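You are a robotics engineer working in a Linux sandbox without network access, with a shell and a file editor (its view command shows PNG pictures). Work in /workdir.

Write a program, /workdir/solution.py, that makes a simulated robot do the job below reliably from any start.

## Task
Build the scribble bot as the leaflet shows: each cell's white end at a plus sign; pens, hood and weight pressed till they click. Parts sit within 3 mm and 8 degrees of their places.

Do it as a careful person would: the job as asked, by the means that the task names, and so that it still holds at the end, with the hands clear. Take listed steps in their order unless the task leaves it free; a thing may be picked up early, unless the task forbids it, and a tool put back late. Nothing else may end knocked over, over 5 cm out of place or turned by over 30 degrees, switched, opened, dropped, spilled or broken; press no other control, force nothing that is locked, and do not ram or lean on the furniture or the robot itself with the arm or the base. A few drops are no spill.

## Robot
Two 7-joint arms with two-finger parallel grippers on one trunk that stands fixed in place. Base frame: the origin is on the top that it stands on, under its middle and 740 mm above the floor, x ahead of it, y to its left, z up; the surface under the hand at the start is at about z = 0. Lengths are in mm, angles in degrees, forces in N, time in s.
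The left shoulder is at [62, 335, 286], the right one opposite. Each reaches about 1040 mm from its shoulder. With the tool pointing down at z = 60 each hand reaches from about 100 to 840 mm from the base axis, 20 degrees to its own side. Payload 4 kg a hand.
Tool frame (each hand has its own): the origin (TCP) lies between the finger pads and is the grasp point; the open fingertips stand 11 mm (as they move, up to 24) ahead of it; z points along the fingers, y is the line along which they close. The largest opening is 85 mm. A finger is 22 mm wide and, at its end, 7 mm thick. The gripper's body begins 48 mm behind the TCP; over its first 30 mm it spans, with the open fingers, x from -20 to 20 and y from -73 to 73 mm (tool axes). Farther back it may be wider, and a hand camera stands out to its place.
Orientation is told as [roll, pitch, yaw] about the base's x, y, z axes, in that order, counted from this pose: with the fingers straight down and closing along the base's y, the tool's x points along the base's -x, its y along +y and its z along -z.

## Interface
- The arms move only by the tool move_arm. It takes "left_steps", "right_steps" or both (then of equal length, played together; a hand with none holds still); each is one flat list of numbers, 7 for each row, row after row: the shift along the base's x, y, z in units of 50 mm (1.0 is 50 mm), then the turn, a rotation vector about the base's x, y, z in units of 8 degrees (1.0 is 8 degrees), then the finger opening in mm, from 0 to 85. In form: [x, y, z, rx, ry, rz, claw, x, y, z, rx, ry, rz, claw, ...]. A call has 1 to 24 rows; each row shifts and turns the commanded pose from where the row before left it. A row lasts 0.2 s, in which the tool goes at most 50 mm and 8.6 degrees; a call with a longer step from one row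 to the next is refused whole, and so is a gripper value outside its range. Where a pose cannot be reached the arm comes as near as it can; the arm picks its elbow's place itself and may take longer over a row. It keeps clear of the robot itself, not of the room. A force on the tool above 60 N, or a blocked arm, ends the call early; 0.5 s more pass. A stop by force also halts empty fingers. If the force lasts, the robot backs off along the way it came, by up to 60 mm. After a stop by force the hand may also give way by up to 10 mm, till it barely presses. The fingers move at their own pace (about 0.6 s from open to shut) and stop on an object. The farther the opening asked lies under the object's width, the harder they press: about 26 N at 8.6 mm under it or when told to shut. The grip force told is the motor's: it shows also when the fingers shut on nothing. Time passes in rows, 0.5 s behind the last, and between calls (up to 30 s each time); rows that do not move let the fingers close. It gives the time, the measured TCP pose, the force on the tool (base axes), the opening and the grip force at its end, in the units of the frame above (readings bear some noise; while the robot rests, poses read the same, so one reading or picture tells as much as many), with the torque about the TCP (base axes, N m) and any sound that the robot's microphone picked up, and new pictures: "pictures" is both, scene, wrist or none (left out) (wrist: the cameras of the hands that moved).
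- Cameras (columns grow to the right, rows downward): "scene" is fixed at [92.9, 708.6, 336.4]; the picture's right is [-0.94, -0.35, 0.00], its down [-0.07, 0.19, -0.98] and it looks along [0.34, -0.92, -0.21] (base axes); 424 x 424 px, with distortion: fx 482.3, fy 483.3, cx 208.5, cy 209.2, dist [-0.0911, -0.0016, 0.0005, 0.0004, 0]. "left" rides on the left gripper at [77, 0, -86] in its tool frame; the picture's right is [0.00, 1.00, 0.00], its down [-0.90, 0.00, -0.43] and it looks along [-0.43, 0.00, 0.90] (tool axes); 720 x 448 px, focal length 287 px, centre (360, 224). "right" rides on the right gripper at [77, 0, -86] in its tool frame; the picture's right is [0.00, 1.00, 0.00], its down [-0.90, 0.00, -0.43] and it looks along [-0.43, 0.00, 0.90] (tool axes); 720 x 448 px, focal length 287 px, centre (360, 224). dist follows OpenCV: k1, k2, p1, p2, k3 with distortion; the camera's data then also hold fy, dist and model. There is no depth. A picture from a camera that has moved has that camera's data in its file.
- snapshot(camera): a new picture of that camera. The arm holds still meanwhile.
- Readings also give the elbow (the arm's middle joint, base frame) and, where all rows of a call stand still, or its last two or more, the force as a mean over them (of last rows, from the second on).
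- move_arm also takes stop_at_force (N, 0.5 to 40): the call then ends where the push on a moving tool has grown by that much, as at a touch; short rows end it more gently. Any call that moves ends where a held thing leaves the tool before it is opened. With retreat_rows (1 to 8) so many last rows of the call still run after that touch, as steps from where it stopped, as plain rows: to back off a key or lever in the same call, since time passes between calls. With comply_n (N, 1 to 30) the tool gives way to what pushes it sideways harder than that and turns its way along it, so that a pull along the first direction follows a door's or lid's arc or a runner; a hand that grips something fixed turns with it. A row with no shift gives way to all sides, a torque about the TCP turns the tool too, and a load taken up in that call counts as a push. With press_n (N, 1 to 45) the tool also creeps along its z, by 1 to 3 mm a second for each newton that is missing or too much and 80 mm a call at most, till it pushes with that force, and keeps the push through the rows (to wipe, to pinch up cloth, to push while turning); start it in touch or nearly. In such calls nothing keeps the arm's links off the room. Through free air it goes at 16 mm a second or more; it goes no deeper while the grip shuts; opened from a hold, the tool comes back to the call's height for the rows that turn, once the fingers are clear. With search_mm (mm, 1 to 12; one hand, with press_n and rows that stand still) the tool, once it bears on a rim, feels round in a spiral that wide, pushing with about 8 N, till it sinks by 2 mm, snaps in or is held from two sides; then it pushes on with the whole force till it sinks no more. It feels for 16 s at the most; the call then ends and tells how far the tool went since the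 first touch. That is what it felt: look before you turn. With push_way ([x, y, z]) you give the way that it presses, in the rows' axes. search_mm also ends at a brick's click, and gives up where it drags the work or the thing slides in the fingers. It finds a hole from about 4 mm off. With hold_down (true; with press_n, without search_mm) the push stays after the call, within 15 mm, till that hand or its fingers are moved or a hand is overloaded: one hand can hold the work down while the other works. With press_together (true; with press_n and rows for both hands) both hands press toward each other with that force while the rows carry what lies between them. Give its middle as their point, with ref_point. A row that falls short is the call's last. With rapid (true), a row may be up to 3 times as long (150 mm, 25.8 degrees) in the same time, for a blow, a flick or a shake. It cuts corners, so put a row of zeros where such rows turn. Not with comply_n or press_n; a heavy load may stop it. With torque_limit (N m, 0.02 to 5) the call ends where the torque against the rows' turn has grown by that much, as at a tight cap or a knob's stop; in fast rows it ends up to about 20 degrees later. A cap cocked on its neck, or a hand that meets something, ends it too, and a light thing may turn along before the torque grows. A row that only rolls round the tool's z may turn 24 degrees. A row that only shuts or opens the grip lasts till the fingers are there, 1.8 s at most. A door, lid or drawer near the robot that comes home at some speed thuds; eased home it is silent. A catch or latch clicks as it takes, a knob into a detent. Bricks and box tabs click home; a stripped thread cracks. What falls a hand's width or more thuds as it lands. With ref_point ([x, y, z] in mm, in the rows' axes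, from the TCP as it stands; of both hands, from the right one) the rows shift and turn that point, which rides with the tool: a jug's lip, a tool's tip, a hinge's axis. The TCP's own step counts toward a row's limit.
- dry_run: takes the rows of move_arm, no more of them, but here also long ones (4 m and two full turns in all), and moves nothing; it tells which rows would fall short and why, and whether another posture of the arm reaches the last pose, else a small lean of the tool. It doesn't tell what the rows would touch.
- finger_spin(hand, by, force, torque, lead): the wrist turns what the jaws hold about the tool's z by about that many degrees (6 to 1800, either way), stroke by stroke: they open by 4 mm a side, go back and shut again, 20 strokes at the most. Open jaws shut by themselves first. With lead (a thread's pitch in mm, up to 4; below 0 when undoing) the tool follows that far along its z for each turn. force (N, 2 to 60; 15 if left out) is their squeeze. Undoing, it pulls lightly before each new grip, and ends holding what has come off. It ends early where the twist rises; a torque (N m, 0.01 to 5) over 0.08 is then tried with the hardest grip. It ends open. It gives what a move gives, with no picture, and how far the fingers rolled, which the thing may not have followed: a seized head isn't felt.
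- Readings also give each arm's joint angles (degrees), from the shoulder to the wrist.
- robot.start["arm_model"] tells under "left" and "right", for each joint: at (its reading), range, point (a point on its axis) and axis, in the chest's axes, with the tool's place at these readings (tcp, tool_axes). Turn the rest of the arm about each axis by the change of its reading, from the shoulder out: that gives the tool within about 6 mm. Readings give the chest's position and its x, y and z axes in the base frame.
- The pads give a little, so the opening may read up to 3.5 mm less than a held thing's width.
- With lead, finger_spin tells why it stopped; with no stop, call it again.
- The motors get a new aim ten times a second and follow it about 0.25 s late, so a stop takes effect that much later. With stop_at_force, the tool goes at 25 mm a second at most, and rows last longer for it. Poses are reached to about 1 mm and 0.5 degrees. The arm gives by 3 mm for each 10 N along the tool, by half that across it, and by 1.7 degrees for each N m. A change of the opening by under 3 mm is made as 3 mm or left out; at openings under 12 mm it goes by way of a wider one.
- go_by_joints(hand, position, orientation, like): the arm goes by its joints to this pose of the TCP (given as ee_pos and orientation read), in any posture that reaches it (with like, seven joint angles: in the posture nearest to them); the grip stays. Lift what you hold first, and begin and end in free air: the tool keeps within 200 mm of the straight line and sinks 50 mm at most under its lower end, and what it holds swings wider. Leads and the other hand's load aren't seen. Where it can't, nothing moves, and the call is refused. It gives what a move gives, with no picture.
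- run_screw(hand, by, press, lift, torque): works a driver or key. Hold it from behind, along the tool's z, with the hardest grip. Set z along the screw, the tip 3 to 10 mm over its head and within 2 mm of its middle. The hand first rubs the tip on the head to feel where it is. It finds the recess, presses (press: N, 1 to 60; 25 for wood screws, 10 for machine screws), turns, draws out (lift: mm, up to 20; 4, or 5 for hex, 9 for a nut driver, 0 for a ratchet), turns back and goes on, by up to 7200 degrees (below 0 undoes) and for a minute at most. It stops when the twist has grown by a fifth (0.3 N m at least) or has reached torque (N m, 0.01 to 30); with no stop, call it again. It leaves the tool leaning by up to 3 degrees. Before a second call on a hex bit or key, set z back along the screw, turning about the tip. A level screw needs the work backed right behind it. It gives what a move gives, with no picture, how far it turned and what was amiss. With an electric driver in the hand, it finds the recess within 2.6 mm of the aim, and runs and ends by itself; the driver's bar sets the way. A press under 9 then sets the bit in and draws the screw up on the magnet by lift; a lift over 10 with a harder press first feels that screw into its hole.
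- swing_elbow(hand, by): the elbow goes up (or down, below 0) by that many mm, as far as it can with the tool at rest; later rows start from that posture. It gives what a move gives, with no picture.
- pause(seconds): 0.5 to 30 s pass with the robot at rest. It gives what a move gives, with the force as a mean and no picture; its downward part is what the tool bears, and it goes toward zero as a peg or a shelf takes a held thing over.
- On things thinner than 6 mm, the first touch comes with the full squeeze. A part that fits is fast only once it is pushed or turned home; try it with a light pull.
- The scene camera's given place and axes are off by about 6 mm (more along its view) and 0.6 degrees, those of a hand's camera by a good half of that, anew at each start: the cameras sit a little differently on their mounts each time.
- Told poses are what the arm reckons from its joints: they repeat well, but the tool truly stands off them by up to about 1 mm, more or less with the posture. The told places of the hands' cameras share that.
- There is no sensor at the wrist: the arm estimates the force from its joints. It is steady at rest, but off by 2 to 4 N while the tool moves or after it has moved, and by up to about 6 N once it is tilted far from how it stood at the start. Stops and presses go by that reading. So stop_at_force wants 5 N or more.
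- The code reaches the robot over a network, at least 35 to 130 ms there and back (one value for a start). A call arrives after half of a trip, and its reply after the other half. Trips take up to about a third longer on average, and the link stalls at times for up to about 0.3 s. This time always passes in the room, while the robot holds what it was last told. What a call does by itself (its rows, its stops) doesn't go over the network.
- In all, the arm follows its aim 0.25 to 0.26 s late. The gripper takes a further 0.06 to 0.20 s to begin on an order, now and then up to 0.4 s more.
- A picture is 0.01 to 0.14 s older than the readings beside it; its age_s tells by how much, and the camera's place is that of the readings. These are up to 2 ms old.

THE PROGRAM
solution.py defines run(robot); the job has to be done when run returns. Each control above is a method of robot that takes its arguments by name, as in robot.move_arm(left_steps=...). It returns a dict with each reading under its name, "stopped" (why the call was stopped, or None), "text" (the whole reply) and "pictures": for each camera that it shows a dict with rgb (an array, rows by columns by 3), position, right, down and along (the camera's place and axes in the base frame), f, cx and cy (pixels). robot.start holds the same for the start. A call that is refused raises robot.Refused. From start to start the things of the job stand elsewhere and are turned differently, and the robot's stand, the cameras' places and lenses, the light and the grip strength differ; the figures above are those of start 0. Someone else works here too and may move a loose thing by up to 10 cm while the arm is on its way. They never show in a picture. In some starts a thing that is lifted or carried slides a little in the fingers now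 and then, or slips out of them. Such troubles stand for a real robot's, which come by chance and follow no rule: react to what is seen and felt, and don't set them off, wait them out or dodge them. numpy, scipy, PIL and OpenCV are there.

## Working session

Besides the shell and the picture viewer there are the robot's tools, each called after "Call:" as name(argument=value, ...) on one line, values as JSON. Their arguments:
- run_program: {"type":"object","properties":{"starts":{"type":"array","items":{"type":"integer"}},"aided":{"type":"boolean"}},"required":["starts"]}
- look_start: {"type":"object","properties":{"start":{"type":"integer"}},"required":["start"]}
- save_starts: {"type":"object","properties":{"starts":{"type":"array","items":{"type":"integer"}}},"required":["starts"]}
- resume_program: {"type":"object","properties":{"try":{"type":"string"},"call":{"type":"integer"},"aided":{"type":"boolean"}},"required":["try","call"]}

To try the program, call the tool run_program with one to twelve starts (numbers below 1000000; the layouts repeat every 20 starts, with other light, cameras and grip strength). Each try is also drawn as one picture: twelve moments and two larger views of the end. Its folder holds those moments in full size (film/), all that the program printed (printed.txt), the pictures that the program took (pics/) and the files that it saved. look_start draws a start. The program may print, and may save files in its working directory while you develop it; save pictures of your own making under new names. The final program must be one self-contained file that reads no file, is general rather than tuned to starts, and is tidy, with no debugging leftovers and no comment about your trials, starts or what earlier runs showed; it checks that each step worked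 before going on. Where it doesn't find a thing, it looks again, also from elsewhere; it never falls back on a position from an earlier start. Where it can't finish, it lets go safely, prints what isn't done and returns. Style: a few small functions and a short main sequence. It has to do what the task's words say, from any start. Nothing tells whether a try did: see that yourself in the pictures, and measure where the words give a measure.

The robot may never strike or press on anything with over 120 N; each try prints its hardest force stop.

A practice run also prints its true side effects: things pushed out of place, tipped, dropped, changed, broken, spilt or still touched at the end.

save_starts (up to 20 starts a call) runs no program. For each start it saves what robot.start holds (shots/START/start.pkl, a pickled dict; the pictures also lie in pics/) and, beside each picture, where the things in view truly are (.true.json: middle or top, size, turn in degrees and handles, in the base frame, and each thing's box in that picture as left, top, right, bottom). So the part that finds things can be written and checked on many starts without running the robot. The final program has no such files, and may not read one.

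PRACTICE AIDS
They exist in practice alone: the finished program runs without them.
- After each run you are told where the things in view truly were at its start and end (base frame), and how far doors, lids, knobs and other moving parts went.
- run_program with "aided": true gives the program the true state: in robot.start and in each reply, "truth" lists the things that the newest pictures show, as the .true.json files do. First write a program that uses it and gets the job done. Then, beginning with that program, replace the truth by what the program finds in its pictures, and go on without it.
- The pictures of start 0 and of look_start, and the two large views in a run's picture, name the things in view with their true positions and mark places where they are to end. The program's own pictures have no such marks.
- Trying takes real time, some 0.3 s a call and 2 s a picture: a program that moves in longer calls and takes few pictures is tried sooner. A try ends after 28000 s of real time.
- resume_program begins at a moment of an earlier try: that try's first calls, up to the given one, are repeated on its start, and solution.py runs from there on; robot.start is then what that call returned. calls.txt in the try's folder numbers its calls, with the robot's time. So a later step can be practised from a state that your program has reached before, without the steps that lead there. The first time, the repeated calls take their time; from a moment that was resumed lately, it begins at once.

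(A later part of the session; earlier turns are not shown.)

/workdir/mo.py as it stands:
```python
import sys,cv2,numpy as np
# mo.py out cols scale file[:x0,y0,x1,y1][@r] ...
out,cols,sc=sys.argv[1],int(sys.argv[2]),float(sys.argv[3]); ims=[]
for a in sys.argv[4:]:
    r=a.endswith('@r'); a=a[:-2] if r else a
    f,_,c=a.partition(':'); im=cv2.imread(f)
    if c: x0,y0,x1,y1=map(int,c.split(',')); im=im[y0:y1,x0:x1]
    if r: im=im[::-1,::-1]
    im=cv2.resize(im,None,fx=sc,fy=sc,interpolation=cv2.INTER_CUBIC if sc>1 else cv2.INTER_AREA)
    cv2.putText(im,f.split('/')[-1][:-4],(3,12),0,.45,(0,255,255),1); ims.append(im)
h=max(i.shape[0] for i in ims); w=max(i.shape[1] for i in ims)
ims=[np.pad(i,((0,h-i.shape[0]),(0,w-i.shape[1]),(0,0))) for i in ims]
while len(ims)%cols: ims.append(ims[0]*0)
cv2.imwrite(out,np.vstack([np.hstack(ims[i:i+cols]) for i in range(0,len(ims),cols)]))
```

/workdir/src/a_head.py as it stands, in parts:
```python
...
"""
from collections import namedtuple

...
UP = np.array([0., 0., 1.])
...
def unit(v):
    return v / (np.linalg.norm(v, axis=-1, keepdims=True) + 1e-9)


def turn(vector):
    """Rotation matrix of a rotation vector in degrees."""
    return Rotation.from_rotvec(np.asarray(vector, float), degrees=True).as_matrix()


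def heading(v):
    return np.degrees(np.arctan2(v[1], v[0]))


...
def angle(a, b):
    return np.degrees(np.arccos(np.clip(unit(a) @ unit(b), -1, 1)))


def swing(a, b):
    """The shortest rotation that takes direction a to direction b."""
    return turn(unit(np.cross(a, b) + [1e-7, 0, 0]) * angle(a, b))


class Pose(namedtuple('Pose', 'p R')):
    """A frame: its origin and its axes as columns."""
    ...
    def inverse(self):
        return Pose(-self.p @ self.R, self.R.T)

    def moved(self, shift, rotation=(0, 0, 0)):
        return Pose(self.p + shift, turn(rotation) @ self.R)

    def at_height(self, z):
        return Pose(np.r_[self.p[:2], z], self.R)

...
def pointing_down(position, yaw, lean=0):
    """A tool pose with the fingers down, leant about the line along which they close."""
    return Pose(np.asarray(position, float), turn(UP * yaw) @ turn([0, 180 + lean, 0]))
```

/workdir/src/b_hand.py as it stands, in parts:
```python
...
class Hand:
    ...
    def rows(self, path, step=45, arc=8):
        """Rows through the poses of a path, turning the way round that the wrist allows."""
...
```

```bash
cd /workdir && python3 - <<'E'
s=open('src/a_head.py').read()
s=s.replace('''def swing(a, b):''','''def twist(a, b, axis):
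    """The turn about an axis that takes direction a nearest to direction b."""
    return np.degrees(np.arctan2(np.cross(a, b) @ axis, a @ b - (a @ axis) * (b @ axis)))


def swing(a, b):''')
open('src/a_head.py','w').write(s)
E
cat > src/e_hand.py <<'E'
# ---------------------------------------------------------------- the hands

UPPER_ARM, FOREARM, WRIST_TO_TCP = 420.8, 314.4, 309.5
TRAVEL_HEIGHT = 260


class Hand:
    """One arm: its readings, its commanded pose and its camera's calibration."""

    def __init__(self, robot, side):
        self.robot, self.side, start = robot, side, robot.start
        self.sign = 1 if side == 'left' else -1
        self.shoulder = np.add(start['chest position'], start['arm_model'][side]['point'][1])
        self.read(start)
        self.aim, self.opening = self.pose, min(self.width, 85)
        self.mount = self.pose.inverse() @ camera_pose(start['pictures'][side])
        self.lens = np.zeros(7)  # corrections to the camera's place, turn and focal length
        self.heard = ''

    def read(self, reply):
        angles = Rotation.from_euler('xyz', reply[self.side + '_orientation'], degrees=True)
        self.pose = Pose(np.array(reply[self.side + '_ee_pos']), angles.as_matrix() @ turn([0, 180, 0]))
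        self.width = reply[self.side + '_grip_width']
        self.reply = reply

    def posture(self, pose):
        """The joint angles that reach a pose with the elbow up, or None if they are near a limit."""
        reach = pose([0, 0, -WRIST_TO_TCP]) - self.shoulder
        length = np.linalg.norm(reach)
        if not 260 < length < 715 or reach[0] < 0.5 * -abs(reach[1]) or np.hypot(*reach[:2]) < 120:
            return None
        across = unit(np.cross(UP, reach))
        lift = np.arccos((UPPER_ARM ** 2 + length ** 2 - FOREARM ** 2) / (2 * UPPER_ARM * length))
        upper = turn(-across * np.degrees(lift)) @ unit(reach)
        fore = unit(reach - UPPER_ARM * upper)
        bend = unit(np.cross(fore, pose.axis))
        joints = [-self.sign * heading(reach), twist(UP, upper, across), 0, angle(upper, fore),
                  self.sign * twist(across, bend, fore), angle(fore, pose.axis),
                  self.sign * twist(-bend, pose.R[:, 1], pose.axis)]
        return joints if abs(joints[4]) < 100 and 20 < joints[5] < 113 and abs(joints[6]) < 166 else None

    def reaches(self, pose):
        return bool(self.posture(pose) and self.posture(pose.at_height(max(pose.p[2], TRAVEL_HEIGHT))))

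    def steps(self, pose, step=45, arc=8):
        """The rows of a straight move to a pose."""
        shift = pose.p - self.aim.p
        rotation = Rotation.from_matrix(pose.R @ self.aim.R.T).as_rotvec(degrees=True)
        count = int(max(1, np.ceil(np.linalg.norm(shift) / step), np.ceil(np.linalg.norm(rotation) / arc)))
        return [*map(float, np.r_[shift / 50, rotation / 8] / count), self.opening] * count

    def move(self, pose=None, opening=None, step=45, rest=0, **options):
        """Goes straight to a pose, then rests for some rows. Tells whether it got there unhindered."""
        self.opening = self.opening if opening is None else float(np.clip(opening, 0, 85))
        steps = (self.steps(pose, step) if pose else []) + [0, 0, 0, 0, 0, 0, self.opening] * rest
        for first in range(0, len(steps), 24 * 7):
            self.read(self.robot.move_arm(**{self.side + '_steps': steps[first:first + 24 * 7]}, **options))
            done = not self.reply['stopped'] and 'out of reach' not in self.reply['text']
            if not done:
                break
        self.aim = pose or self.aim
        error = Rotation.from_matrix(self.pose.R @ self.aim.R.T).as_rotvec(degrees=True)
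        trust = 1 if not done or np.linalg.norm(self.pose.p - self.aim.p) > 1.5 else 0.3
        self.aim = self.aim.moved(trust * (self.pose.p - self.aim.p), trust * error)
        return done

    def rise(self, height=TRAVEL_HEIGHT):
        if self.pose.p[2] < height - 20:
            self.move(self.aim.at_height(height))

    def travel(self, pose):
        """Goes up and over to above a pose. Tells whether it can go straight down to it from there."""
        above = pose.at_height(max(pose.p[2], TRAVEL_HEIGHT))
        self.rise()
        angles = Rotation.from_matrix(above.R @ turn([0, 180, 0])).as_euler('xyz', degrees=True)
        try:
            self.read(self.robot.go_by_joints(hand=self.side, position=above.p.tolist(), orientation=angles.tolist(),
                                              like=[float(joint) for joint in self.posture(above)]))
        except self.robot.Refused as e:
            print('REFUSED', self.side, above.p, e)
            return False
        if self.reply['stopped']:
            self.aim = self.pose
            return False
        self.aim = above
        plan = self.robot.dry_run(**{self.side + '_steps': self.steps(pose)})
        return 'fall short' not in plan['text']

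    def look(self):
        self.read(self.robot.pause(seconds=0.5))
        return View(self, self.robot.snapshot(camera=self.side)['pictures'][self.side])


def camera_pose(picture):
    axes = np.array([picture['right'], picture['down'], picture['along']]).T
    return Pose(np.array(picture['position']), Rotation.from_matrix(axes).as_matrix())


def stations(hand, point, direction, height):
    """Tool poses at a height from which the camera sees a point, each with how ill it suits the direction."""
    for yaw, lean, ahead, aside in product(range(0, 360, 20), (0, 20, -20), (5, 15, 25), (0, 25, -25)):
        tool = pointing_down([0, 0, height], yaw, lean)
        eye, ray = tool(hand.mount.p), tool.R @ [-np.tan(np.radians(ahead)), np.tan(np.radians(aside)), 1]
        shift = point - eye - ray * (point - eye)[2] / ray[2]
        yield angle(ray, direction) + 0.2 * (abs(lean) + abs(aside) + abs(ahead - 15)), tool.moved(shift)


E
git init -q . 2>/dev/null; mv src/b_hand.py src_old_hand.py; sed -i 's/^from collections import namedtuple/from collections import namedtuple\nfrom itertools import product/' src/a_head.py
cat > collect.py <<'E'
import pickle
class View:
    def __init__(s,hand,pic):
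        s.d=dict(pic={k:v for k,v in pic.items() if k!='rgb'},side=hand.side,pose=tuple(hand.pose),width=hand.width,mount=tuple(hand.mount),truth=hand.reply.get('truth')); s.rgb=pic['rgb']
out=open('out.txt','w')
def print(*a): out.write(' '.join(map(str,a))+'\n'); out.flush()
def run(robot):
    global out; out=open('out.txt','w'); np.set_printoptions(precision=1,suppress=True)
    H={s:Hand(robot,s) for s in('left','right')}; LOG=[]; ext=[0,0]
    T=robot.start['truth']; B=np.r_[[t for t in T if 'deck' in t['name']][0]['centre'][:2],0]+[0,7,0]
    seen={}
    def go(h,p):
        ok=h.travel(p); e=h.reply[h.side+'_elbow'][1]-B[1]; ext[0]=min(ext[0],e); ext[1]=max(ext[1],e)
        print(h.side,ok,h.reply['t'],h.pose.p,np.array(h.reply[h.side+'_joint angles']),np.array(h.posture(h.aim) or 0),h.pose.p-h.aim.p)
        return ok and h.move(p,opening=85)
    def shot(h,tag):
        p0=h.pose.p; h.read(robot.pause(seconds=0.5)); r=robot.snapshot(camera=h.side); h.reply['truth']=r['truth']
        v=View(h,r['pictures'][h.side]); v.d['tag']=tag; v.d['file']=f'v{len(LOG):02d}_{tag}.png'; cv2.imwrite(v.d['file'],v.rgb[...,::-1]); LOG.append(v.d)
        v.d['drift']=h.pose.p-p0; v.d['err']=h.pose.p-h.aim.p
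        for t in r['truth']:
            if any(t['name'].endswith(k) for k in('cell','motor','weight','hood')): seen[t['name'],tuple(t['centre'])]=t
    cur=[None]
    def park(h): h.rise(380); go(h,pointing_down([430,B[1]+h.sign*450,380],150*h.sign))
    def use(h):
        if cur[0] not in(None,h): park(cur[0])
        cur[0]=h
    def look(hs,c,d,height,tag):
        opts=sorted(((cost+np.linalg.norm(c-h.shoulder)/10+10*(h is not cur[0]),h,p) for h in hs for cost,p in stations(h,c,d,height)),key=lambda o:o[0]); n=0
        for cost,h,p in opts:
            if max(p.p[0],p(h.mount.p)[0]-30,p([0,0,-120])[0]-40)>B[0]+200 or not h.reaches(p): continue
            use(h)
            if go(h,p): shot(h,tag); return
            n+=1
            if n>4: break
        print('NO LOOK',tag,c)
    park(H['right']); park(H['left'])
    for h in H.values():
        use(h); az=heading(B-h.shoulder)
        for k,(t,lean) in enumerate([(45,20),(135,-15),(225,20),(315,0)]):
            P=pointing_down([0,0,0],az+h.sign*t,lean); P=Pose(B+[0,0,70]-P(np.array([77,0,-87])+195*np.array([-.22,0,.975])),P.R)
            if h.reaches(P) and go(h,P): shot(h,'cal')
            else: print('NO CAL',t,P.p)
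        for dx,dy,yaw in [(20,30,90),(70,200,90),(-70,200,90),(0,380,90)]:
            P=pointing_down(B+[dx,h.sign*dy,272],yaw*h.sign,20)
            if not h.reaches(P): P=pointing_down(P.p,yaw*h.sign,0)
            if h.reaches(P) and go(h,P): shot(h,'survey')
            else: print('NO SURVEY',P.p)
    parts=list(seen.values())+[t for t in LOG[4]['truth'] if 'blue felt' in t['name']]
    for t in sorted(parts,key=lambda t:t['centre'][1]):
        c=np.array(t['centre']); a=np.random.rand()*360
        for k in range(3): look(H.values(),c,turn(UP*(a+120*k))@[.55,0,-1],150,t['name'].split()[-1])
    pickle.dump(LOG,open('log.pkl','wb')); print('elbows',ext,'drift',np.abs([l['drift'] for l in LOG]).max(0),'err',np.std([l['err'] for l in LOG],0))
E
cat src/a_head.py src/e_hand.py collect.py > solution.py; rm -rf .git
```

```text
(no output)
```

Call:
run_program(starts=[25], aided=true)

```text
start 25: the program ran to its end; ended at 376 s after 210 calls; force stops 0; side effects: none; picture: runs/009_start25/film.png
truly, at the start (base frame, mm): round cell middle [153.0, 282.0, 19.0], turned -74.0 degrees; round cell middle [151.0, 182.0, 19.0], turned 24.0 degrees; shaker motor middle [395.0, 84.0, 41.0], turned -68.0 degrees; red felt pen middle [335.0, 315.0, 57.0], turned -90.0 degrees; blue felt pen middle [335.0, 260.0, 57.0], turned -90.0 degrees; green felt pen middle [335.0, 205.0, 57.0], turned -90.0 degrees; motor hood middle [418.0, -214.0, 29.0], turned 45.0 degrees; wobble weight middle [224.0, -43.0, 18.0], turned 31.0 degrees; bot leaflet middle [557.0, 63.0, 133.0], turned -93.0 degrees; green club t-shirt middle [569.0, 460.0, 35.0], its own corners (two of the hem, then the upper outer ends) [[488.0, 465.0, 2.0], [564.0, 483.0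, 1.0], [585.0, 362.0, 1.0], [508.0, 533.0, 3.0]], the middle of its top edge [661.0, 408.0, 2.0], 17% lying open; bot deck middle [280.0, 43.0, 71.0], turned -90.0 degrees; blue project board middle [280.0, 50.0, 31.0], turned -90.0 degrees; blue club t-shirt middle [570.0, -362.0, 37.0], its own corners (two of the hem, then the upper outer ends) [[582.0, -430.0, 2.0], [552.0, -385.0, 2.0], [560.0, -252.0, 1.0], [633.0, -376.0, 5.0]], the middle of its top edge [577.0, -325.0, 56.0], 17% lying open
truly, at the end (base frame, mm): round cell middle [153.0, 282.0, 19.0], turned -74.0 degrees; round cell middle [151.0, 182.0, 19.0], turned 24.0 degrees; shaker motor middle [395.0, 84.0, 41.0], turned -68.0 degrees; red felt pen middle [335.0, 315.0, 57.0], turned -90.0 degrees; blue felt pen middle [335.0, 260.0, 57.0], turned -90.0 degrees; green felt pen middle [335.0, 205.0, 57.0], turned -90.0 degrees; motor hood middle [418.0, -214.0, 29.0], turned 45.0 degrees; wobble weight middle [224.0, -43.0, 18.0], turned 31.0 degrees; bot deck middle [280.0, 43.0, 71.0], turned -90.0 degrees; blue project board middle [280.0, 50.0, 31.0], turned -90.0 degrees; blue club t-shirt middle [570.0, -362.0, 37.0], its own corners (two of the hem, then the upper outer ends) [[582.0, -430.0, 2.0], [552.0, -385.0, 2.0], [560.0, -252.0, 1.0], [633.0, -376.0, 5.0]], the middle of its top edge [577.0, -325.0, 56.0], 17% lying open; bot leaflet middle [557.0, 63.0, 133.0], turned -93.0 degrees; green club t-shirt middle [569.0, 460.0, 35.0], its own corners (two of the hem, then the upper outer ends) [[488.0, 465.0, 2.0], [564.0, 483.0, 1.0], [585.0, 362.0, 1.0], [508.0, 533.0, 3.0]], the middle of its top edge [661.0, 408.0, 2.0], 17% lying open
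```

```bash
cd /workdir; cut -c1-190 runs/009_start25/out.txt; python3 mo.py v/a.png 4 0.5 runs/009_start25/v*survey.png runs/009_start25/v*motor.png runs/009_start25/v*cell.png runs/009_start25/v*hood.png
```

```text
right True 7.1 [ 429.9 -400.   379.7] [-7.8  8.4  3.8 84.  -0.6 87.6 41.8] [-10.    8.1   0.   84.2   0.   87.6  40. ] [-0.1  0.  -0.3]
left True 14.4 [430.  499.9 380.3] [-25.9  12.9  -1.3  78.2   0.2  89.   54.8] [-24.   13.1   0.   78.    0.   88.9  54. ] [ 0.  -0.1  0.3]
left True 20.9 [346.4  42.  260.1] [ 36.2  28.   -2.   81.7  -9.2  87.5 150.4] [ 37.4  28.7   0.   80.6 -10.1  88.1 151.1] [-0.5 -0.2  0.1]
left True 31.3 [280.9  56.1 259.9] [58.6 17.4 -0.6 96.7  9.7 78.2 34.3] [58.8 17.9  0.  96.   9.3 78.2 34.9] [ 0.2 -0.1 -0.1]
left True 41.3 [213.3  57.7 260.4] [ 76.2  -1.   -2.9 120.5  22.8  56.6 -84.4] [ 78.8  -0.6   0.  120.4  23.1  56.2 -84.4] [ 0.2 -0.1  0.4]
left True 48.5 [275.9  16.3 260.2] [  57.4   12.9    2.6  100.8   -0.5   66.6 -137.9] [  55.2   13.4    0.   100.1   -0.    66.4 -138.6] [-0.2  0.2  0.2]
left True 63.0 [299.7  80.2 271.8] [ 25.4   0.2  -5.5 116.9 -20.9  54.3  70. ] [ 31.1   0.8   0.  116.5 -21.2  54.1  70.1] [-0.3  0.2 -0.2]
left True 67.5 [350.6 249.9 271.9] [  6.1   1.5  11.8 115.7 -22.1  66.8 105.3] [ -4.4   2.1   0.  115.1 -21.9  66.1 104. ] [ 0.6 -0.1 -0.1]
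left True 71.3 [210.  250.1 272. ] [ -7.7 -19.5   2.  131.9 -20.3  71.8 106.6] [ -8.4 -18.6   0.  131.4 -20.9  71.4 105.8] [0.  0.1 0. ]
left True 75.7 [280.2 429.9 272.2] [-37.    2.8   6.7 114.3 -15.   77.5 138.9] [-42.1   3.    0.  114.1 -15.1  77.1 137.3] [ 0.2 -0.1  0.2]
left True 83.7 [430.2 500.2 379.8] [-24.   12.8   1.2  78.4  -0.2  88.9  55.4] [-24.   13.1   0.   78.    0.   88.9  54. ] [ 0.2  0.2 -0.2]
right True 90.6 [345.   68.4 259.9] [ 45.8  39.8  -3.8  61.2  -8.6  96.  146.6] [ 48.2  39.8   0.   61.  -10.7  96.2 147.7] [ 0.1  0.4 -0.1]
right True 100.6 [281.5  43.9 259.9] [65.4 27.6 -0.9 80.9 10.  83.3 37.2] [66.5 28.2  0.  80.   9.4 83.7 37. ] [-0.2 -0.1 -0.1]
right True 110.5 [215.2  32.  259.8] [ 82.7   8.4   2.1 110.4  22.1  54.5 -76.7] [ 81.4   9.1   0.  109.5  22.4  55.1 -77.9] [ 0.1 -0.  -0.2]
right True 117.9 [270.4  82.7 259.2] [  63.6   23.3    0.8   85.9   -0.1   70.9 -137.4] [  63.4   23.8    0.    85.1   -0.    71.2 -138. ] [-0.5 -0.2 -0.8]
right True 131.5 [300.   20.  272.3] [ 42.5   8.5  -3.2 107.7 -17.4  50.8  53.9] [ 46.3   8.6   0.  107.7 -17.9  50.4  53.5] [0.  0.  0.3]
right True 136.0 [ 350.3 -150.1  272.1] [ 21.3   2.5   7.8 114.7 -23.1  60.   87.6] [ 15.4   2.6   0.  114.6 -22.5  59.4  85.6] [ 0.3 -0.1  0.1]
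right True 139.7 [ 210.1 -150.2  272. ] [ 28.  -16.8   1.5 130.4 -20.5  58.7  73.1] [ 28.1 -16.6   0.  130.3 -20.8  58.3  71.6] [ 0.1 -0.2  0. ]
right True 145.0 [ 280.2 -329.7  271.6] [-23.3  -4.9   2.4 121.9 -18.6  72.9 122.7] [-24.8  -5.5   0.  122.3 -19.   72.8 122. ] [ 0.2  0.3 -0.4]
right True 159.8 [ 414.7 -234.2  260.1] [  17.5   11.1    3.1  103.1   -0.7   66.  -114.3] [  15.9   11.     0.   103.3   -0.    65.7 -115.9] [0.1 0.  0.1]
right True 170.1 [ 436.8 -207.   259.6] [17.5 14.9 -0.3 98.1  0.  67.2  2.2] [18.9 14.8  0.  98.3 -0.  66.9  1.1] [-0.4 -0.2 -0.4]
right True 180.4 [ 402.2 -201.   259.7] [ 17.4  10.8  -3.6 103.6   0.8  65.4 118.7] [ 21.5  10.8   0.  103.5   0.   65.6 118.5] [ 0.  -0.  -0.3]
right True 196.7 [236.9 -64.9 259.9] [  55.4    5.    -0.7  110.6    0.    64.7 -115.9] [  57.     5.2    0.   110.4   -0.    64.5 -117. ] [-0.1  0.2 -0.1]
right True 207.0 [236.9 -21.1 260.1] [ 58.3   9.7  -2.1 105.    0.4  65.4  -0.5] [ 60.9  10.1   0.  104.5   0.   65.4  -0.9] [ 0.3 -0.4  0.1]
right True 217.4 [198.3 -43.3 260. ] [ 61.5   4.8  -2.7 110.8   0.2  64.4 115.8] [ 65.    5.2   0.  110.3   0.   64.5 115. ] [-0.1 -0.1  0. ]
right True 226.2 [ 429.9 -400.4  379.4] [-8.   8.4  3.6 84.  -0.6 87.5 41.4] [-10.    8.1   0.   84.2   0.   87.6  40. ] [-0.1 -0.4 -0.6]
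left True 231.2 [380.8  80.2 260. ] [ 36.8  16.   -1.1  96.7   0.2  67.2 122.2] [ 37.9  16.7   0.   95.6   0.   67.7 122.1] [-0.4 -0.1  0. ]
left True 241.8 [405.3  73.8 260. ] [36.7 19.1  0.6 92.1 -0.4 68.9  4.1] [36.6 19.7  0.  91.3  0.  69.   3.4] [ 0.2 -0.1  0. ]
left True 252.1 [398.3  97.6 260. ] [  34.6   16.3    0.3   96.1    0.    67.3 -114.3] [  34.5   17.2    0.    94.9   -0.    67.9 -114.5] [-0.4 -0.2  0. ]
left True 268.2 [170.2  81.5 260. ] [ 51.1  -1.2 -14.3 117.   -0.4  64.1 114.6] [ 65.6  -0.9   0.  116.8   0.   64.1 114.4] [ 0.5 -0.2  0. ]
left True 281.0 [175.3 180.3 260. ] [ 50.7 -13.8  -1.1 127.2  -0.2  66.5 -51.5] [ 51.9 -12.9   0.  126.6  -0.   66.3 -51.9] [-0.2 -0.4  0. ]
left True 296.3 [166.2 171.1 259.7] [ 55.5 -13.4  -0.2 127.   -0.2  66.3 164.3] [ 55.8 -12.5   0.  126.4   0.   66.1 164.2] [ 0.1  0.1 -0.3]
left True 305.8 [334.9 253.2 259.9] [ 25.6   0.2  10.4 115.7  -0.1  64.3  64.8] [ 16.    1.    0.  114.8   0.   64.1  64. ] [-0.   0.1 -0.1]
left True 316.2 [340.9 263.  259.6] [ 22.2   0.6   9.2 115.3  -0.1  64.1 -52.9] [ 13.7   1.5   0.  114.4  -0.   64.2 -53.7] [-0.1 -0.4 -0.4]
left True 330.5 [302.4 343.6 260.1] [  2.1  -5.8   4.7 121.2   0.8  64.6 142.2] [ -2.5  -5.    0.  120.6   0.   64.5 142.5] [ 0.  -0.2  0.1]
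left True 348.4 [251.5 317.  260.1] [   1.9  -13.2   -1.3  126.8   -0.2   66.4 -122.9] [   4.7  -12.5    0.   126.4   -0.    66.1 -124.7] [ 0.1 -0.2  0.1]
left True 356.9 [100.5 188.7 260.2] [  88.8   -5.6   -3.6  124.8    9.    78.7 -155.3] [  91.9   -5.2    0.   124.5    9.4   78.6 -155.3] [-0.2 -0.2  0.2]
left True 373.6 [254.9 283.3 259.7] [ 14.6 -11.8   1.2 125.9   0.2  66.1  86.2] [ 14.1 -11.1   0.  125.4   0.   65.7  85.9] [-0.1  0.3 -0.3]
elbows [np.float64(-441.9), np.float64(364.1)] drift [0.4 0.4 0.7] err [0.2 0.2 0.2]
```

View /workdir/v/a.png

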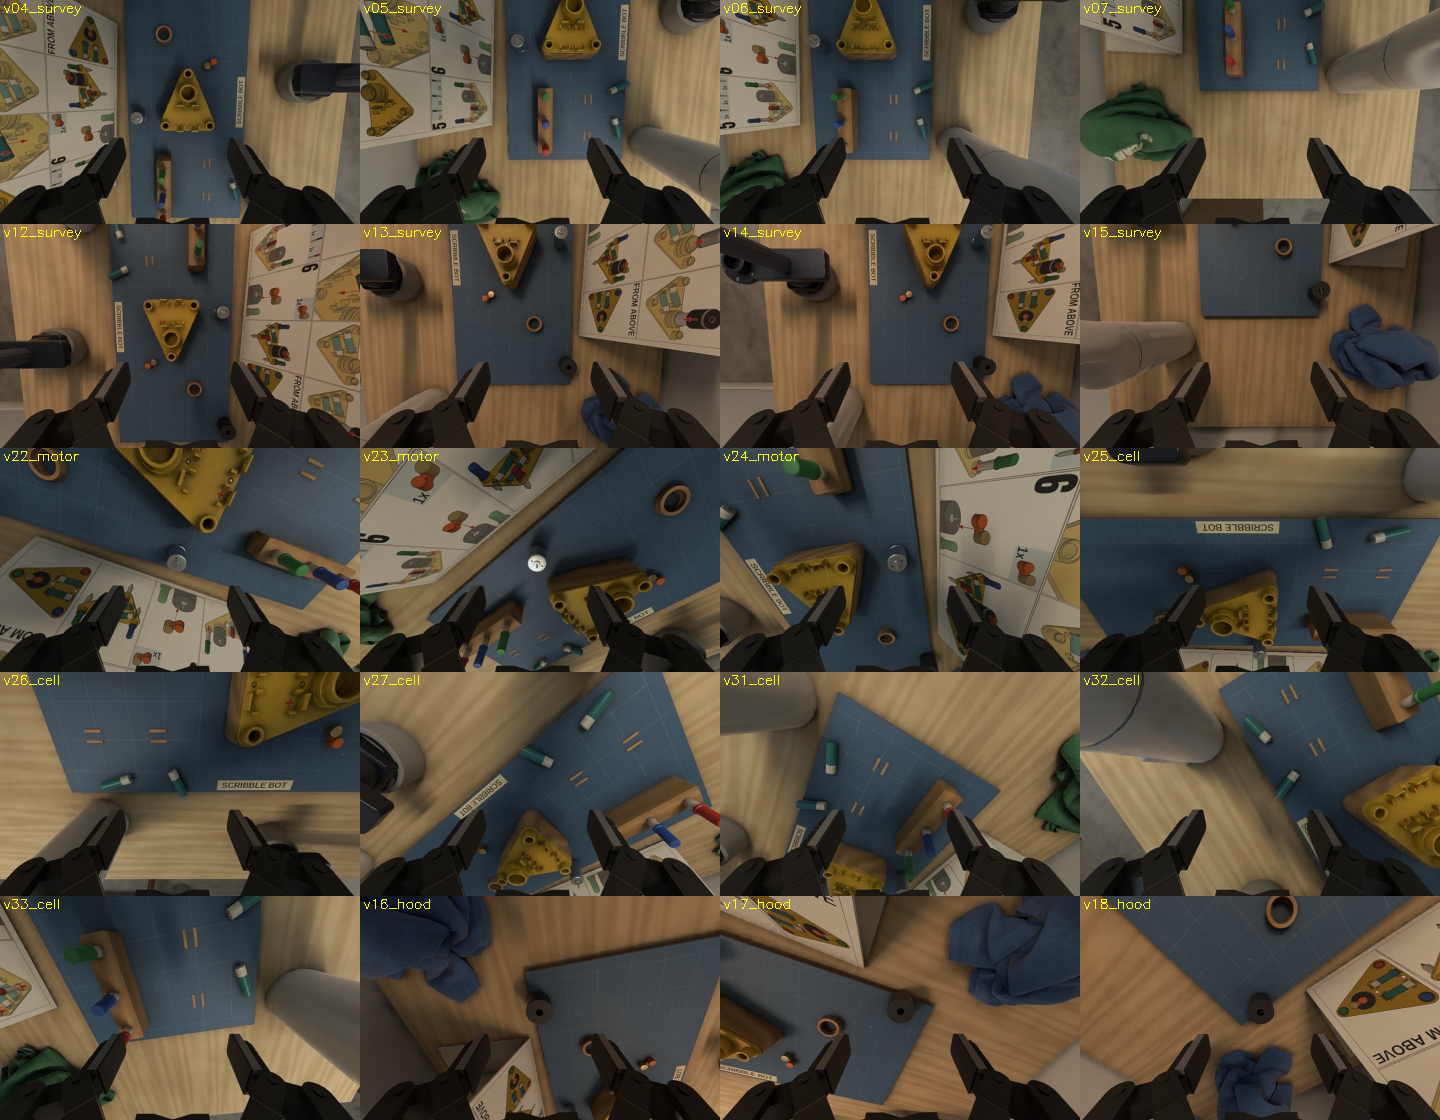

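Call:
run_program(starts=[29,30,31,34,36,37,33,23], aided=true)

```text
start 29: the program ran to its end; ended at 366 s after 210 calls; force stops 0; side effects: none; picture: runs/010_start29/film.png
truly, at the start (base frame, mm): round cell middle [239.0, 251.0, 19.0], turned -64.0 degrees; round cell middle [249.0, 136.0, 19.0], turned -86.0 degrees; shaker motor middle [284.0, -134.0, 41.0], turned -34.0 degrees; red felt pen middle [385.0, 265.0, 57.0], turned -90.0 degrees; blue felt pen middle [385.0, 210.0, 57.0], turned -90.0 degrees; green felt pen middle [385.0, 155.0, 57.0], turned -90.0 degrees; motor hood middle [144.0, -203.0, 20.0], turned 88.0 degrees; wobble weight middle [209.0, -137.0, 18.0], turned 2.0 degrees; bot deck middle [330.0, -7.0, 71.0], turned -90.0 degrees; bot leaflet middle [606.0, -5.0, 133.0], turned -87.0 degrees; blue project board middle [330.0, 0.0, 31.0], turned -90.0 degrees; green club t-shirt middle [619.0, 410.0, 35.0], its own corners (two of the hem, then the upper outer ends) [[538.0, 415.0, 2.0], [614.0, 433.0, 1.0], [635.0, 312.0, 1.0], [558.0, 483.0, 3.0]], the middle of its top edge [710.0, 358.0, 2.0], 17% lying open
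truly, at the end (base frame, mm): round cell middle [239.0, 251.0, 19.0], turned -64.0 degrees; round cell middle [249.0, 136.0, 19.0], turned -86.0 degrees; shaker motor middle [284.0, -134.0, 41.0], turned -34.0 degrees; red felt pen middle [385.0, 265.0, 57.0], turned -90.0 degrees; blue felt pen middle [385.0, 210.0, 57.0], turned -90.0 degrees; green felt pen middle [385.0, 155.0, 57.0], turned -90.0 degrees; motor hood middle [144.0, -203.0, 20.0], turned 88.0 degrees; wobble weight middle [209.0, -137.0, 18.0], turned 2.0 degrees; bot deck middle [330.0, -7.0, 71.0], turned -90.0 degrees; blue project board middle [330.0, 0.0, 31.0], turned -90.0 degrees; blue club t-shirt middle [620.0, -412.0, 37.0], its own corners (two of the hem, then the upper outer ends) [[632.0, -479.0, 2.0], [602.0, -435.0, 2.0], [611.0, -302.0, 1.0], [684.0, -426.0, 5.0]], the middle of its top edge [627.0, -375.0, 56.0], 17% lying open; green club t-shirt middle [619.0, 410.0, 35.0], its own corners (two of the hem, then the upper outer ends) [[538.0, 415.0, 2.0], [614.0, 433.0, 1.0], [635.0, 312.0, 1.0], [558.0, 483.0, 3.0]], the middle of its top edge [710.0, 358.0, 2.0], 17% lying open; bot leaflet middle [606.0, -5.0, 133.0], turned -87.0 degrees

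start 30: the program ran to its end; ended at 339 s after 209 calls; force stops 0; side effects: none; picture: runs/010_start30/film.png
truly, at the start (base frame, mm): round cell middle [421.0, 275.0, 19.0], turned 104.0 degrees; round cell middle [257.0, 187.0, 19.0], turned 47.0 degrees; shaker motor middle [427.0, -116.0, 41.0], turned 76.0 degrees; red felt pen middle [385.0, 265.0, 57.0], turned -90.0 degrees; blue felt pen middle [385.0, 210.0, 57.0], turned -90.0 degrees; green felt pen middle [385.0, 155.0, 57.0], turned -90.0 degrees; motor hood middle [339.0, -273.0, 29.0], turned -99.0 degrees; wobble weight middle [164.0, -160.0, 7.0], turned 105.0 degrees; bot deck middle [330.0, -7.0, 71.0], turned -90.0 degrees; bot leaflet middle [604.0, 45.0, 133.0], turned -89.0 degrees; blue project board middle [330.0, 0.0, 31.0], turned -90.0 degrees; green club t-shirt middle [619.0, 410.0, 35.0], its own corners (two of the hem, then the upper outer ends) [[538.0, 415.0, 2.0], [614.0, 433.0, 1.0], [635.0, 312.0, 1.0], [558.0, 483.0, 3.0]], the middle of its top edge [711.0, 358.0, 2.0], 17% lying open
truly, at the end (base frame, mm): round cell middle [421.0, 275.0, 19.0], turned 104.0 degrees; round cell middle [257.0, 187.0, 19.0], turned 47.0 degrees; shaker motor middle [427.0, -116.0, 41.0], turned 76.0 degrees; red felt pen middle [385.0, 265.0, 57.0], turned -90.0 degrees; blue felt pen middle [385.0, 210.0, 57.0], turned -90.0 degrees; green felt pen middle [385.0, 155.0, 57.0], turned -90.0 degrees; motor hood middle [339.0, -273.0, 29.0], turned -99.0 degrees; wobble weight middle [164.0, -160.0, 7.0], turned 105.0 degrees; green club t-shirt middle [619.0, 410.0, 35.0], its own corners (two of the hem, then the upper outer ends) [[538.0, 415.0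, 2.0], [614.0, 433.0, 1.0], [635.0, 312.0, 1.0], [558.0, 483.0, 3.0]], the middle of its top edge [711.0, 358.0, 2.0], 17% lying open; bot leaflet middle [604.0, 45.0, 133.0], turned -89.0 degrees; bot deck middle [330.0, -7.0, 71.0], turned -90.0 degrees; blue project board middle [330.0, 0.0, 31.0], turned -90.0 degrees; blue club t-shirt middle [620.0, -412.0, 37.0], its own corners (two of the hem, then the upper outer ends) [[632.0, -480.0, 2.0], [602.0, -435.0, 2.0], [610.0, -302.0, 1.0], [683.0, -426.0, 5.0]], the middle of its top edge [627.0, -375.0, 56.0], 17% lying open

start 31: the program ran to its end; ended at 366 s after 209 calls; force stops 0; side effects: none; picture: runs/010_start31/film.png
truly, at the start (base frame, mm): round cell middle [229.0, 169.0, 19.0], turned 39.0 degrees; round cell middle [202.0, 68.0, 19.0], turned 58.0 degrees; shaker motor middle [511.0, -176.0, 14.0], turned 101.0 degrees; red felt pen middle [385.0, 265.0, 57.0], turned -90.0 degrees; blue felt pen middle [385.0, 210.0, 57.0], turned -90.0 degrees; green felt pen middle [385.0, 155.0, 57.0], turned -90.0 degrees; motor hood middle [213.0, -31.0, 29.0], turned 134.0 degrees; wobble weight middle [457.0, -253.0, 18.0], turned -32.0 degrees; bot deck middle [330.0, -7.0, 71.0], turned -90.0 degrees; bot leaflet middle [607.0, 61.0, 133.0], turned -87.0 degrees; blue project board middle [330.0, 0.0, 31.0], turned -90.0 degrees; blue club t-shirt middle [620.0, -412.0, 37.0], its own corners (two of the hem, then the upper outer ends) [[632.0, -479.0, 2.0], [602.0, -435.0, 2.0], [611.0, -302.0, 1.0], [684.0, -426.0, 5.0]], the middle of its top edge [627.0, -375.0, 56.0], 17% lying open; green club t-shirt middle [619.0, 410.0, 35.0], its own corners (two of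 the hem, then the upper outer ends) [[538.0, 415.0, 2.0], [614.0, 433.0, 1.0], [635.0, 312.0, 1.0], [558.0, 483.0, 3.0]], the middle of its top edge [710.0, 358.0, 2.0], 17% lying open
truly, at the end (base frame, mm): round cell middle [229.0, 169.0, 19.0], turned 39.0 degrees; round cell middle [202.0, 68.0, 19.0], turned 58.0 degrees; shaker motor middle [511.0, -176.0, 14.0], turned 101.0 degrees; red felt pen middle [385.0, 265.0, 57.0], turned -90.0 degrees; blue felt pen middle [385.0, 210.0, 57.0], turned -90.0 degrees; green felt pen middle [385.0, 155.0, 57.0], turned -90.0 degrees; motor hood middle [213.0, -31.0, 29.0], turned 134.0 degrees; wobble weight middle [457.0, -253.0, 18.0], turned -32.0 degrees; bot deck middle [330.0, -7.0, 71.0], turned -90.0 degrees; blue project board middle [330.0, 0.0, 31.0], turned -90.0 degrees; bot leaflet middle [607.0, 61.0, 133.0], turned -87.0 degrees; green club t-shirt middle [619.0, 410.0, 35.0], its own corners (two of the hem, then the upper outer ends) [[538.0, 415.0, 2.0], [614.0, 433.0, 1.0], [635.0, 312.0, 1.0], [558.0, 483.0, 3.0]], the middle of its top edge [710.0, 358.0, 2.0], 17% lying open; blue club t-shirt middle [620.0, -412.0, 37.0], its own corners (two of the hem, then the upper outer ends) [[632.0, -479.0, 2.0], [602.0, -435.0, 2.0], [611.0, -302.0, 1.0], [684.0, -426.0, 5.0]], the middle of its top edge [627.0, -375.0, 56.0], 17% lying open

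start 34: the program ran to its end; ended at 359 s after 210 calls; force stops 0; side effects: none; picture: runs/010_start34/film.png
truly, at the start (base frame, mm): round cell middle [373.0, 220.0, 19.0], turned -109.0 degrees; round cell middle [309.0, 197.0, 19.0], turned -86.0 degrees; shaker motor middle [260.0, -186.0, 41.0], turned 62.0 degrees; red felt pen middle [335.0, 215.0, 57.0], turned -90.0 degrees; blue felt pen middle [335.0, 160.0, 57.0], turned -90.0 degrees; green felt pen middle [335.0, 105.0, 57.0], turned -90.0 degrees; motor hood middle [150.0, -267.0, 29.0], turned 82.0 degrees; wobble weight middle [205.0, -2.0, 18.0], turned 119.0 degrees; bot leaflet middle [550.0, -56.0, 133.0], turned -90.0 degrees; bot deck middle [280.0, -57.0, 71.0], turned -90.0 degrees; blue club t-shirt middle [570.0, -462.0, 37.0], its own corners (two of the hem, then the upper outer ends) [[583.0, -529.0, 2.0], [552.0, -485.0, 2.0], [561.0, -352.0, 1.0], [634.0, -476.0, 5.0]], the middle of its top edge [577.0, -425.0, 56.0], 17% lying open; blue project board middle [280.0, -50.0, 31.0], turned -90.0 degrees; green club t-shirt middle [569.0, 360.0, 35.0], its own corners (two of the hem, then the upper outer ends) [[488.0, 365.0, 2.0], [564.0, 383.0, 1.0], [585.0, 262.0, 1.0], [508.0, 433.0, 3.0]], the middle of its top edge [660.0, 308.0, 2.0], 17% lying open
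truly, at the end (base frame, mm): round cell middle [373.0, 220.0, 19.0], turned -109.0 degrees; round cell middle [309.0, 197.0, 19.0], turned -86.0 degrees; shaker motor middle [260.0, -186.0, 41.0], turned 62.0 degrees; red felt pen middle [335.0, 215.0, 57.0], turned -90.0 degrees; blue felt pen middle [335.0, 160.0, 57.0], turned -90.0 degrees; green felt pen middle [335.0, 105.0, 57.0], turned -90.0 degrees; motor hood middle [150.0, -267.0, 29.0], turned 82.0 degrees; wobble weight middle [205.0, -2.0, 18.0], turned 119.0 degrees; bot deck middle [280.0, -57.0, 71.0], turned -90.0 degrees; blue project board middle [280.0, -50.0, 31.0], turned -90.0 degrees; green club t-shirt middle [569.0, 360.0, 35.0], its own corners (two of the hem, then the upper outer ends) [[488.0, 365.0, 2.0], [564.0, 383.0, 1.0], [585.0, 262.0, 1.0], [508.0, 433.0, 3.0]], the middle of its top edge [660.0, 308.0, 2.0], 17% lying open; bot leaflet middle [550.0, -56.0, 133.0], turned -90.0 degrees; blue club t-shirt middle [570.0, -462.0, 37.0], its own corners (two of the hem, then the upper outer ends) [[583.0, -529.0, 2.0], [552.0, -485.0, 2.0], [561.0, -352.0, 1.0], [634.0, -476.0, 5.0]], the middle of its top edge [577.0, -425.0, 56.0], 17% lying open

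start 36: the program ran to its end; ended at 370 s after 210 calls; force stops 0; side effects: none; picture: runs/010_start36/film.png
truly, at the start (base frame, mm): round cell middle [225.0, 305.0, 19.0], turned -90.0 degrees; round cell middle [162.0, 289.0, 19.0], turned -125.0 degrees; shaker motor middle [269.0, 162.0, 41.0], turned 77.0 degrees; red felt pen middle [335.0, 315.0, 57.0], turned -90.0 degrees; blue felt pen middle [335.0, 260.0, 57.0], turned -90.0 degrees; green felt pen middle [335.0, 205.0, 57.0], turned -90.0 degrees; motor hood middle [364.0, -286.0, 23.0], turned -53.0 degrees; wobble weight middle [195.0, 28.0, 18.0], turned 120.0 degrees; bot deck middle [280.0, 43.0, 71.0], turned -90.0 degrees; bot leaflet middle [555.0, 83.0, 133.0], turned -93.0 degrees; green club t-shirt middle [569.0, 460.0, 35.0], its own corners (two of the hem, then the upper outer ends) [[488.0, 465.0, 2.0], [564.0, 483.0, 1.0], [585.0, 362.0, 1.0], [508.0, 533.0, 3.0]], the middle of its top edge [661.0, 408.0, 2.0], 17% lying open; blue project board middle [280.0, 50.0, 31.0], turned -90.0 degrees
truly, at the end (base frame, mm): round cell middle [225.0, 305.0, 19.0], turned -90.0 degrees; round cell middle [162.0, 289.0, 19.0], turned -125.0 degrees; shaker motor middle [269.0, 162.0, 41.0], turned 77.0 degrees; red felt pen middle [335.0, 315.0, 57.0], turned -90.0 degrees; blue felt pen middle [335.0, 260.0, 57.0], turned -90.0 degrees; green felt pen middle [335.0, 205.0, 57.0], turned -90.0 degrees; motor hood middle [364.0, -286.0, 23.0], turned -53.0 degrees; wobble weight middle [195.0, 28.0, 18.0], turned 120.0 degrees; bot deck middle [280.0, 43.0, 71.0], turned -90.0 degrees; blue project board middle [280.0, 50.0, 31.0], turned -90.0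 degrees; bot leaflet middle [555.0, 83.0, 133.0], turned -93.0 degrees; green club t-shirt middle [569.0, 460.0, 35.0], its own corners (two of the hem, then the upper outer ends) [[488.0, 465.0, 2.0], [564.0, 483.0, 1.0], [585.0, 362.0, 1.0], [508.0, 533.0, 3.0]], the middle of its top edge [661.0, 408.0, 2.0], 17% lying open; blue club t-shirt middle [570.0, -362.0, 37.0], its own corners (two of the hem, then the upper outer ends) [[582.0, -430.0, 2.0], [552.0, -385.0, 2.0], [560.0, -252.0, 1.0], [633.0, -376.0, 5.0]], the middle of its top edge [577.0, -325.0, 56.0], 17% lying open

start 37: the program ran to its end; ended at 390 s after 209 calls; force stops 0; side effects: none; picture: runs/010_start37/film.png
truly, at the start (base frame, mm): round cell middle [196.0, 214.0, 19.0], turned 111.0 degrees; round cell middle [187.0, 131.0, 19.0], turned 178.0 degrees; shaker motor middle [382.0, 53.0, 41.0], turned 42.0 degrees; red felt pen middle [335.0, 215.0, 57.0], turned -90.0 degrees; blue felt pen middle [335.0, 160.0, 57.0], turned -90.0 degrees; green felt pen middle [335.0, 105.0, 57.0], turned -90.0 degrees; motor hood middle [185.0, -222.0, 29.0], turned 18.0 degrees; wobble weight middle [446.0, -298.0, 7.0], turned 93.0 degrees; bot deck middle [280.0, -57.0, 71.0], turned -90.0 degrees; bot leaflet middle [550.0, -50.0, 133.0], turned -90.0 degrees; blue project board middle [280.0, -50.0, 31.0], turned -90.0 degrees
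truly, at the end (base frame, mm): round cell middle [196.0, 214.0, 19.0], turned 111.0 degrees; round cell middle [187.0, 131.0, 19.0], turned 178.0 degrees; shaker motor middle [382.0, 53.0, 41.0], turned 42.0 degrees; red felt pen middle [335.0, 215.0, 57.0], turned -90.0 degrees; blue felt pen middle [335.0, 160.0, 57.0], turned -90.0 degrees; green felt pen middle [335.0, 105.0, 57.0], turned -90.0 degrees; motor hood middle [185.0, -222.0, 29.0], turned 18.0 degrees; wobble weight middle [446.0, -298.0, 7.0], turned 93.0 degrees; bot deck middle [280.0, -57.0, 71.0], turned -90.0 degrees; blue project board middle [280.0, -50.0, 31.0], turned -90.0 degrees; blue club t-shirt middle [570.0, -462.0, 37.0], its own corners (two of the hem, then the upper outer ends) [[582.0, -530.0, 2.0], [552.0, -485.0, 2.0], [560.0, -352.0, 1.0], [633.0, -476.0, 5.0]], the middle of its top edge [577.0, -425.0, 56.0], 17% lying open; bot leaflet middle [550.0, -50.0, 133.0], turned -90.0 degrees

start 33: the program ran to its end; ended at 359 s after 208 calls; force stops 0; side effects: none; picture: runs/010_start33/film.png
truly, at the start (base frame, mm): round cell middle [415.0, 317.0, 19.0], turned -127.0 degrees; round cell middle [229.0, 235.0, 19.0], turned 29.0 degrees; shaker motor middle [452.0, 90.0, 41.0], turned -42.0 degrees; red felt pen middle [385.0, 265.0, 57.0], turned -90.0 degrees; blue felt pen middle [385.0, 210.0, 57.0], turned -90.0 degrees; green felt pen middle [385.0, 155.0, 57.0], turned -90.0 degrees; motor hood middle [287.0, -269.0, 29.0], turned -76.0 degrees; wobble weight middle [409.0, -254.0, 18.0], turned 36.0 degrees; bot deck middle [330.0, -7.0, 71.0], turned -90.0 degrees; bot leaflet middle [599.0, -5.0, 133.0], turned -89.0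 degrees; blue project board middle [330.0, 0.0, 31.0], turned -90.0 degrees; green club t-shirt middle [619.0, 410.0, 35.0], its own corners (two of the hem, then the upper outer ends) [[538.0, 415.0, 2.0], [614.0, 433.0, 1.0], [635.0, 312.0, 1.0], [558.0, 483.0, 3.0]], the middle of its top edge [711.0, 358.0, 2.0], 17% lying open
truly, at the end (base frame, mm): round cell middle [415.0, 317.0, 19.0], turned -127.0 degrees; round cell middle [229.0, 235.0, 19.0], turned 29.0 degrees; shaker motor middle [452.0, 90.0, 41.0], turned -42.0 degrees; red felt pen middle [385.0, 265.0, 57.0], turned -90.0 degrees; blue felt pen middle [385.0, 210.0, 57.0], turned -90.0 degrees; green felt pen middle [385.0, 155.0, 57.0], turned -90.0 degrees; motor hood middle [287.0, -269.0, 29.0], turned -76.0 degrees; wobble weight middle [409.0, -254.0, 18.0], turned 36.0 degrees; green club t-shirt middle [619.0, 410.0, 35.0], its own corners (two of the hem, then the upper outer ends) [[538.0, 415.0, 2.0], [614.0, 433.0, 1.0], [635.0, 312.0, 1.0], [558.0, 483.0, 3.0]], the middle of its top edge [711.0, 358.0, 2.0], 17% lying open; bot deck middle [330.0, -7.0, 71.0], turned -90.0 degrees; blue project board middle [330.0, 0.0, 31.0], turned -90.0 degrees; bot leaflet middle [599.0, -5.0, 133.0], turned -89.0 degrees; blue club t-shirt middle [620.0, -412.0, 37.0], its own corners (two of the hem, then the upper outer ends) [[632.0, -480.0, 2.0], [602.0, -435.0, 2.0], [610.0, -302.0, 1.0], [683.0, -426.0, 5.0]], the middle of its top edge [627.0, -375.0, 56.0], 17% lying open

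start 23: the program ran to its end; ended at 375 s after 210 calls; force stops 0; side effects: none; picture: runs/010_start23/film.png
truly, at the start (base frame, mm): round cell middle [319.0, 324.0, 19.0], turned -116.0 degrees; round cell middle [257.0, 178.0, 19.0], turned -148.0 degrees; shaker motor middle [437.0, 59.0, 41.0], turned 121.0 degrees; red felt pen middle [385.0, 365.0, 57.0], turned -90.0 degrees; blue felt pen middle [385.0, 310.0, 57.0], turned -90.0 degrees; green felt pen middle [385.0, 255.0, 57.0], turned -90.0 degrees; motor hood middle [264.0, -4.0, 29.0], turned -169.0 degrees; wobble weight middle [292.0, -144.0, 18.0], turned 173.0 degrees; bot deck middle [330.0, 93.0, 71.0], turned -90.0 degrees; blue project board middle [330.0, 100.0, 31.0], turned -90.0 degrees; green club t-shirt middle [619.0, 510.0, 35.0], its own corners (two of the hem, then the upper outer ends) [[538.0, 515.0, 2.0], [614.0, 533.0, 1.0], [635.0, 412.0, 1.0], [558.0, 583.0, 3.0]], the middle of its top edge [711.0, 458.0, 2.0], 17% lying open; bot leaflet middle [602.0, 134.0, 133.0], turned -91.0 degrees
truly, at the end (base frame, mm): round cell middle [319.0, 324.0, 19.0], turned -116.0 degrees; round cell middle [257.0, 178.0, 19.0], turned -148.0 degrees; shaker motor middle [437.0, 59.0, 41.0], turned 121.0 degrees; red felt pen middle [385.0, 365.0, 57.0], turned -90.0 degrees; blue felt pen middle [385.0, 310.0, 57.0], turned -90.0 degrees; green felt pen middle [385.0, 255.0, 57.0], turned -90.0 degrees; motor hood middle [264.0, -4.0, 29.0], turned -169.0 degrees; wobble weight middle [292.0, -144.0, 18.0], turned 173.0 degrees; green club t-shirt middle [619.0, 510.0, 35.0], its own corners (two of the hem, then the upper outer ends) [[538.0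, 515.0, 2.0], [614.0, 533.0, 1.0], [635.0, 412.0, 1.0], [558.0, 583.0, 3.0]], the middle of its top edge [711.0, 458.0, 2.0], 17% lying open; bot deck middle [330.0, 93.0, 71.0], turned -90.0 degrees; blue project board middle [330.0, 100.0, 31.0], turned -90.0 degrees; bot leaflet middle [602.0, 134.0, 133.0], turned -91.0 degrees; blue club t-shirt middle [620.0, -312.0, 37.0], its own corners (two of the hem, then the upper outer ends) [[632.0, -380.0, 2.0], [602.0, -335.0, 2.0], [610.0, -202.0, 1.0], [683.0, -326.0, 5.0]], the middle of its top edge [627.0, -275.0, 56.0], 17% lying open
```

```bash
cd /workdir; grep -H -E "NO|REFUSED|False|elbows" runs/010*/out.txt | cut -c1-220
```

```text
runs/010_start23/out.txt:elbows [np.float64(-459.9), np.float64(295.0)] drift [0.8 0.6 1.1] err [0.2 0.2 0.2]
runs/010_start29/out.txt:elbows [np.float64(-424.0), np.float64(401.0)] drift [0.3 0.4 0.7] err [0.2 0.2 0.2]
runs/010_start30/out.txt:elbows [np.float64(-394.2), np.float64(366.0)] drift [0.7 0.8 0.9] err [0.3 0.2 0.2]
runs/010_start31/out.txt:elbows [np.float64(-359.0), np.float64(403.0)] drift [0.5 0.6 0.9] err [0.2 0.2 0.2]
runs/010_start33/out.txt:elbows [np.float64(-357.0), np.float64(372.9)] drift [0.4 0.8 0.5] err [0.2 0.2 0.2]
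runs/010_start34/out.txt:elbows [np.float64(-360.8), np.float64(439.1)] drift [0.9 0.5 1. ] err [0.2 0.2 0.3]
runs/010_start36/out.txt:elbows [np.float64(-441.9), np.float64(358.0)] drift [0.6 0.3 0.9] err [0.2 0.2 0.2]
runs/010_start37/out.txt:elbows [np.float64(-325.1), np.float64(447.0)] drift [0.5 0.4 0.8] err [0.2 0.2 0.2]
```

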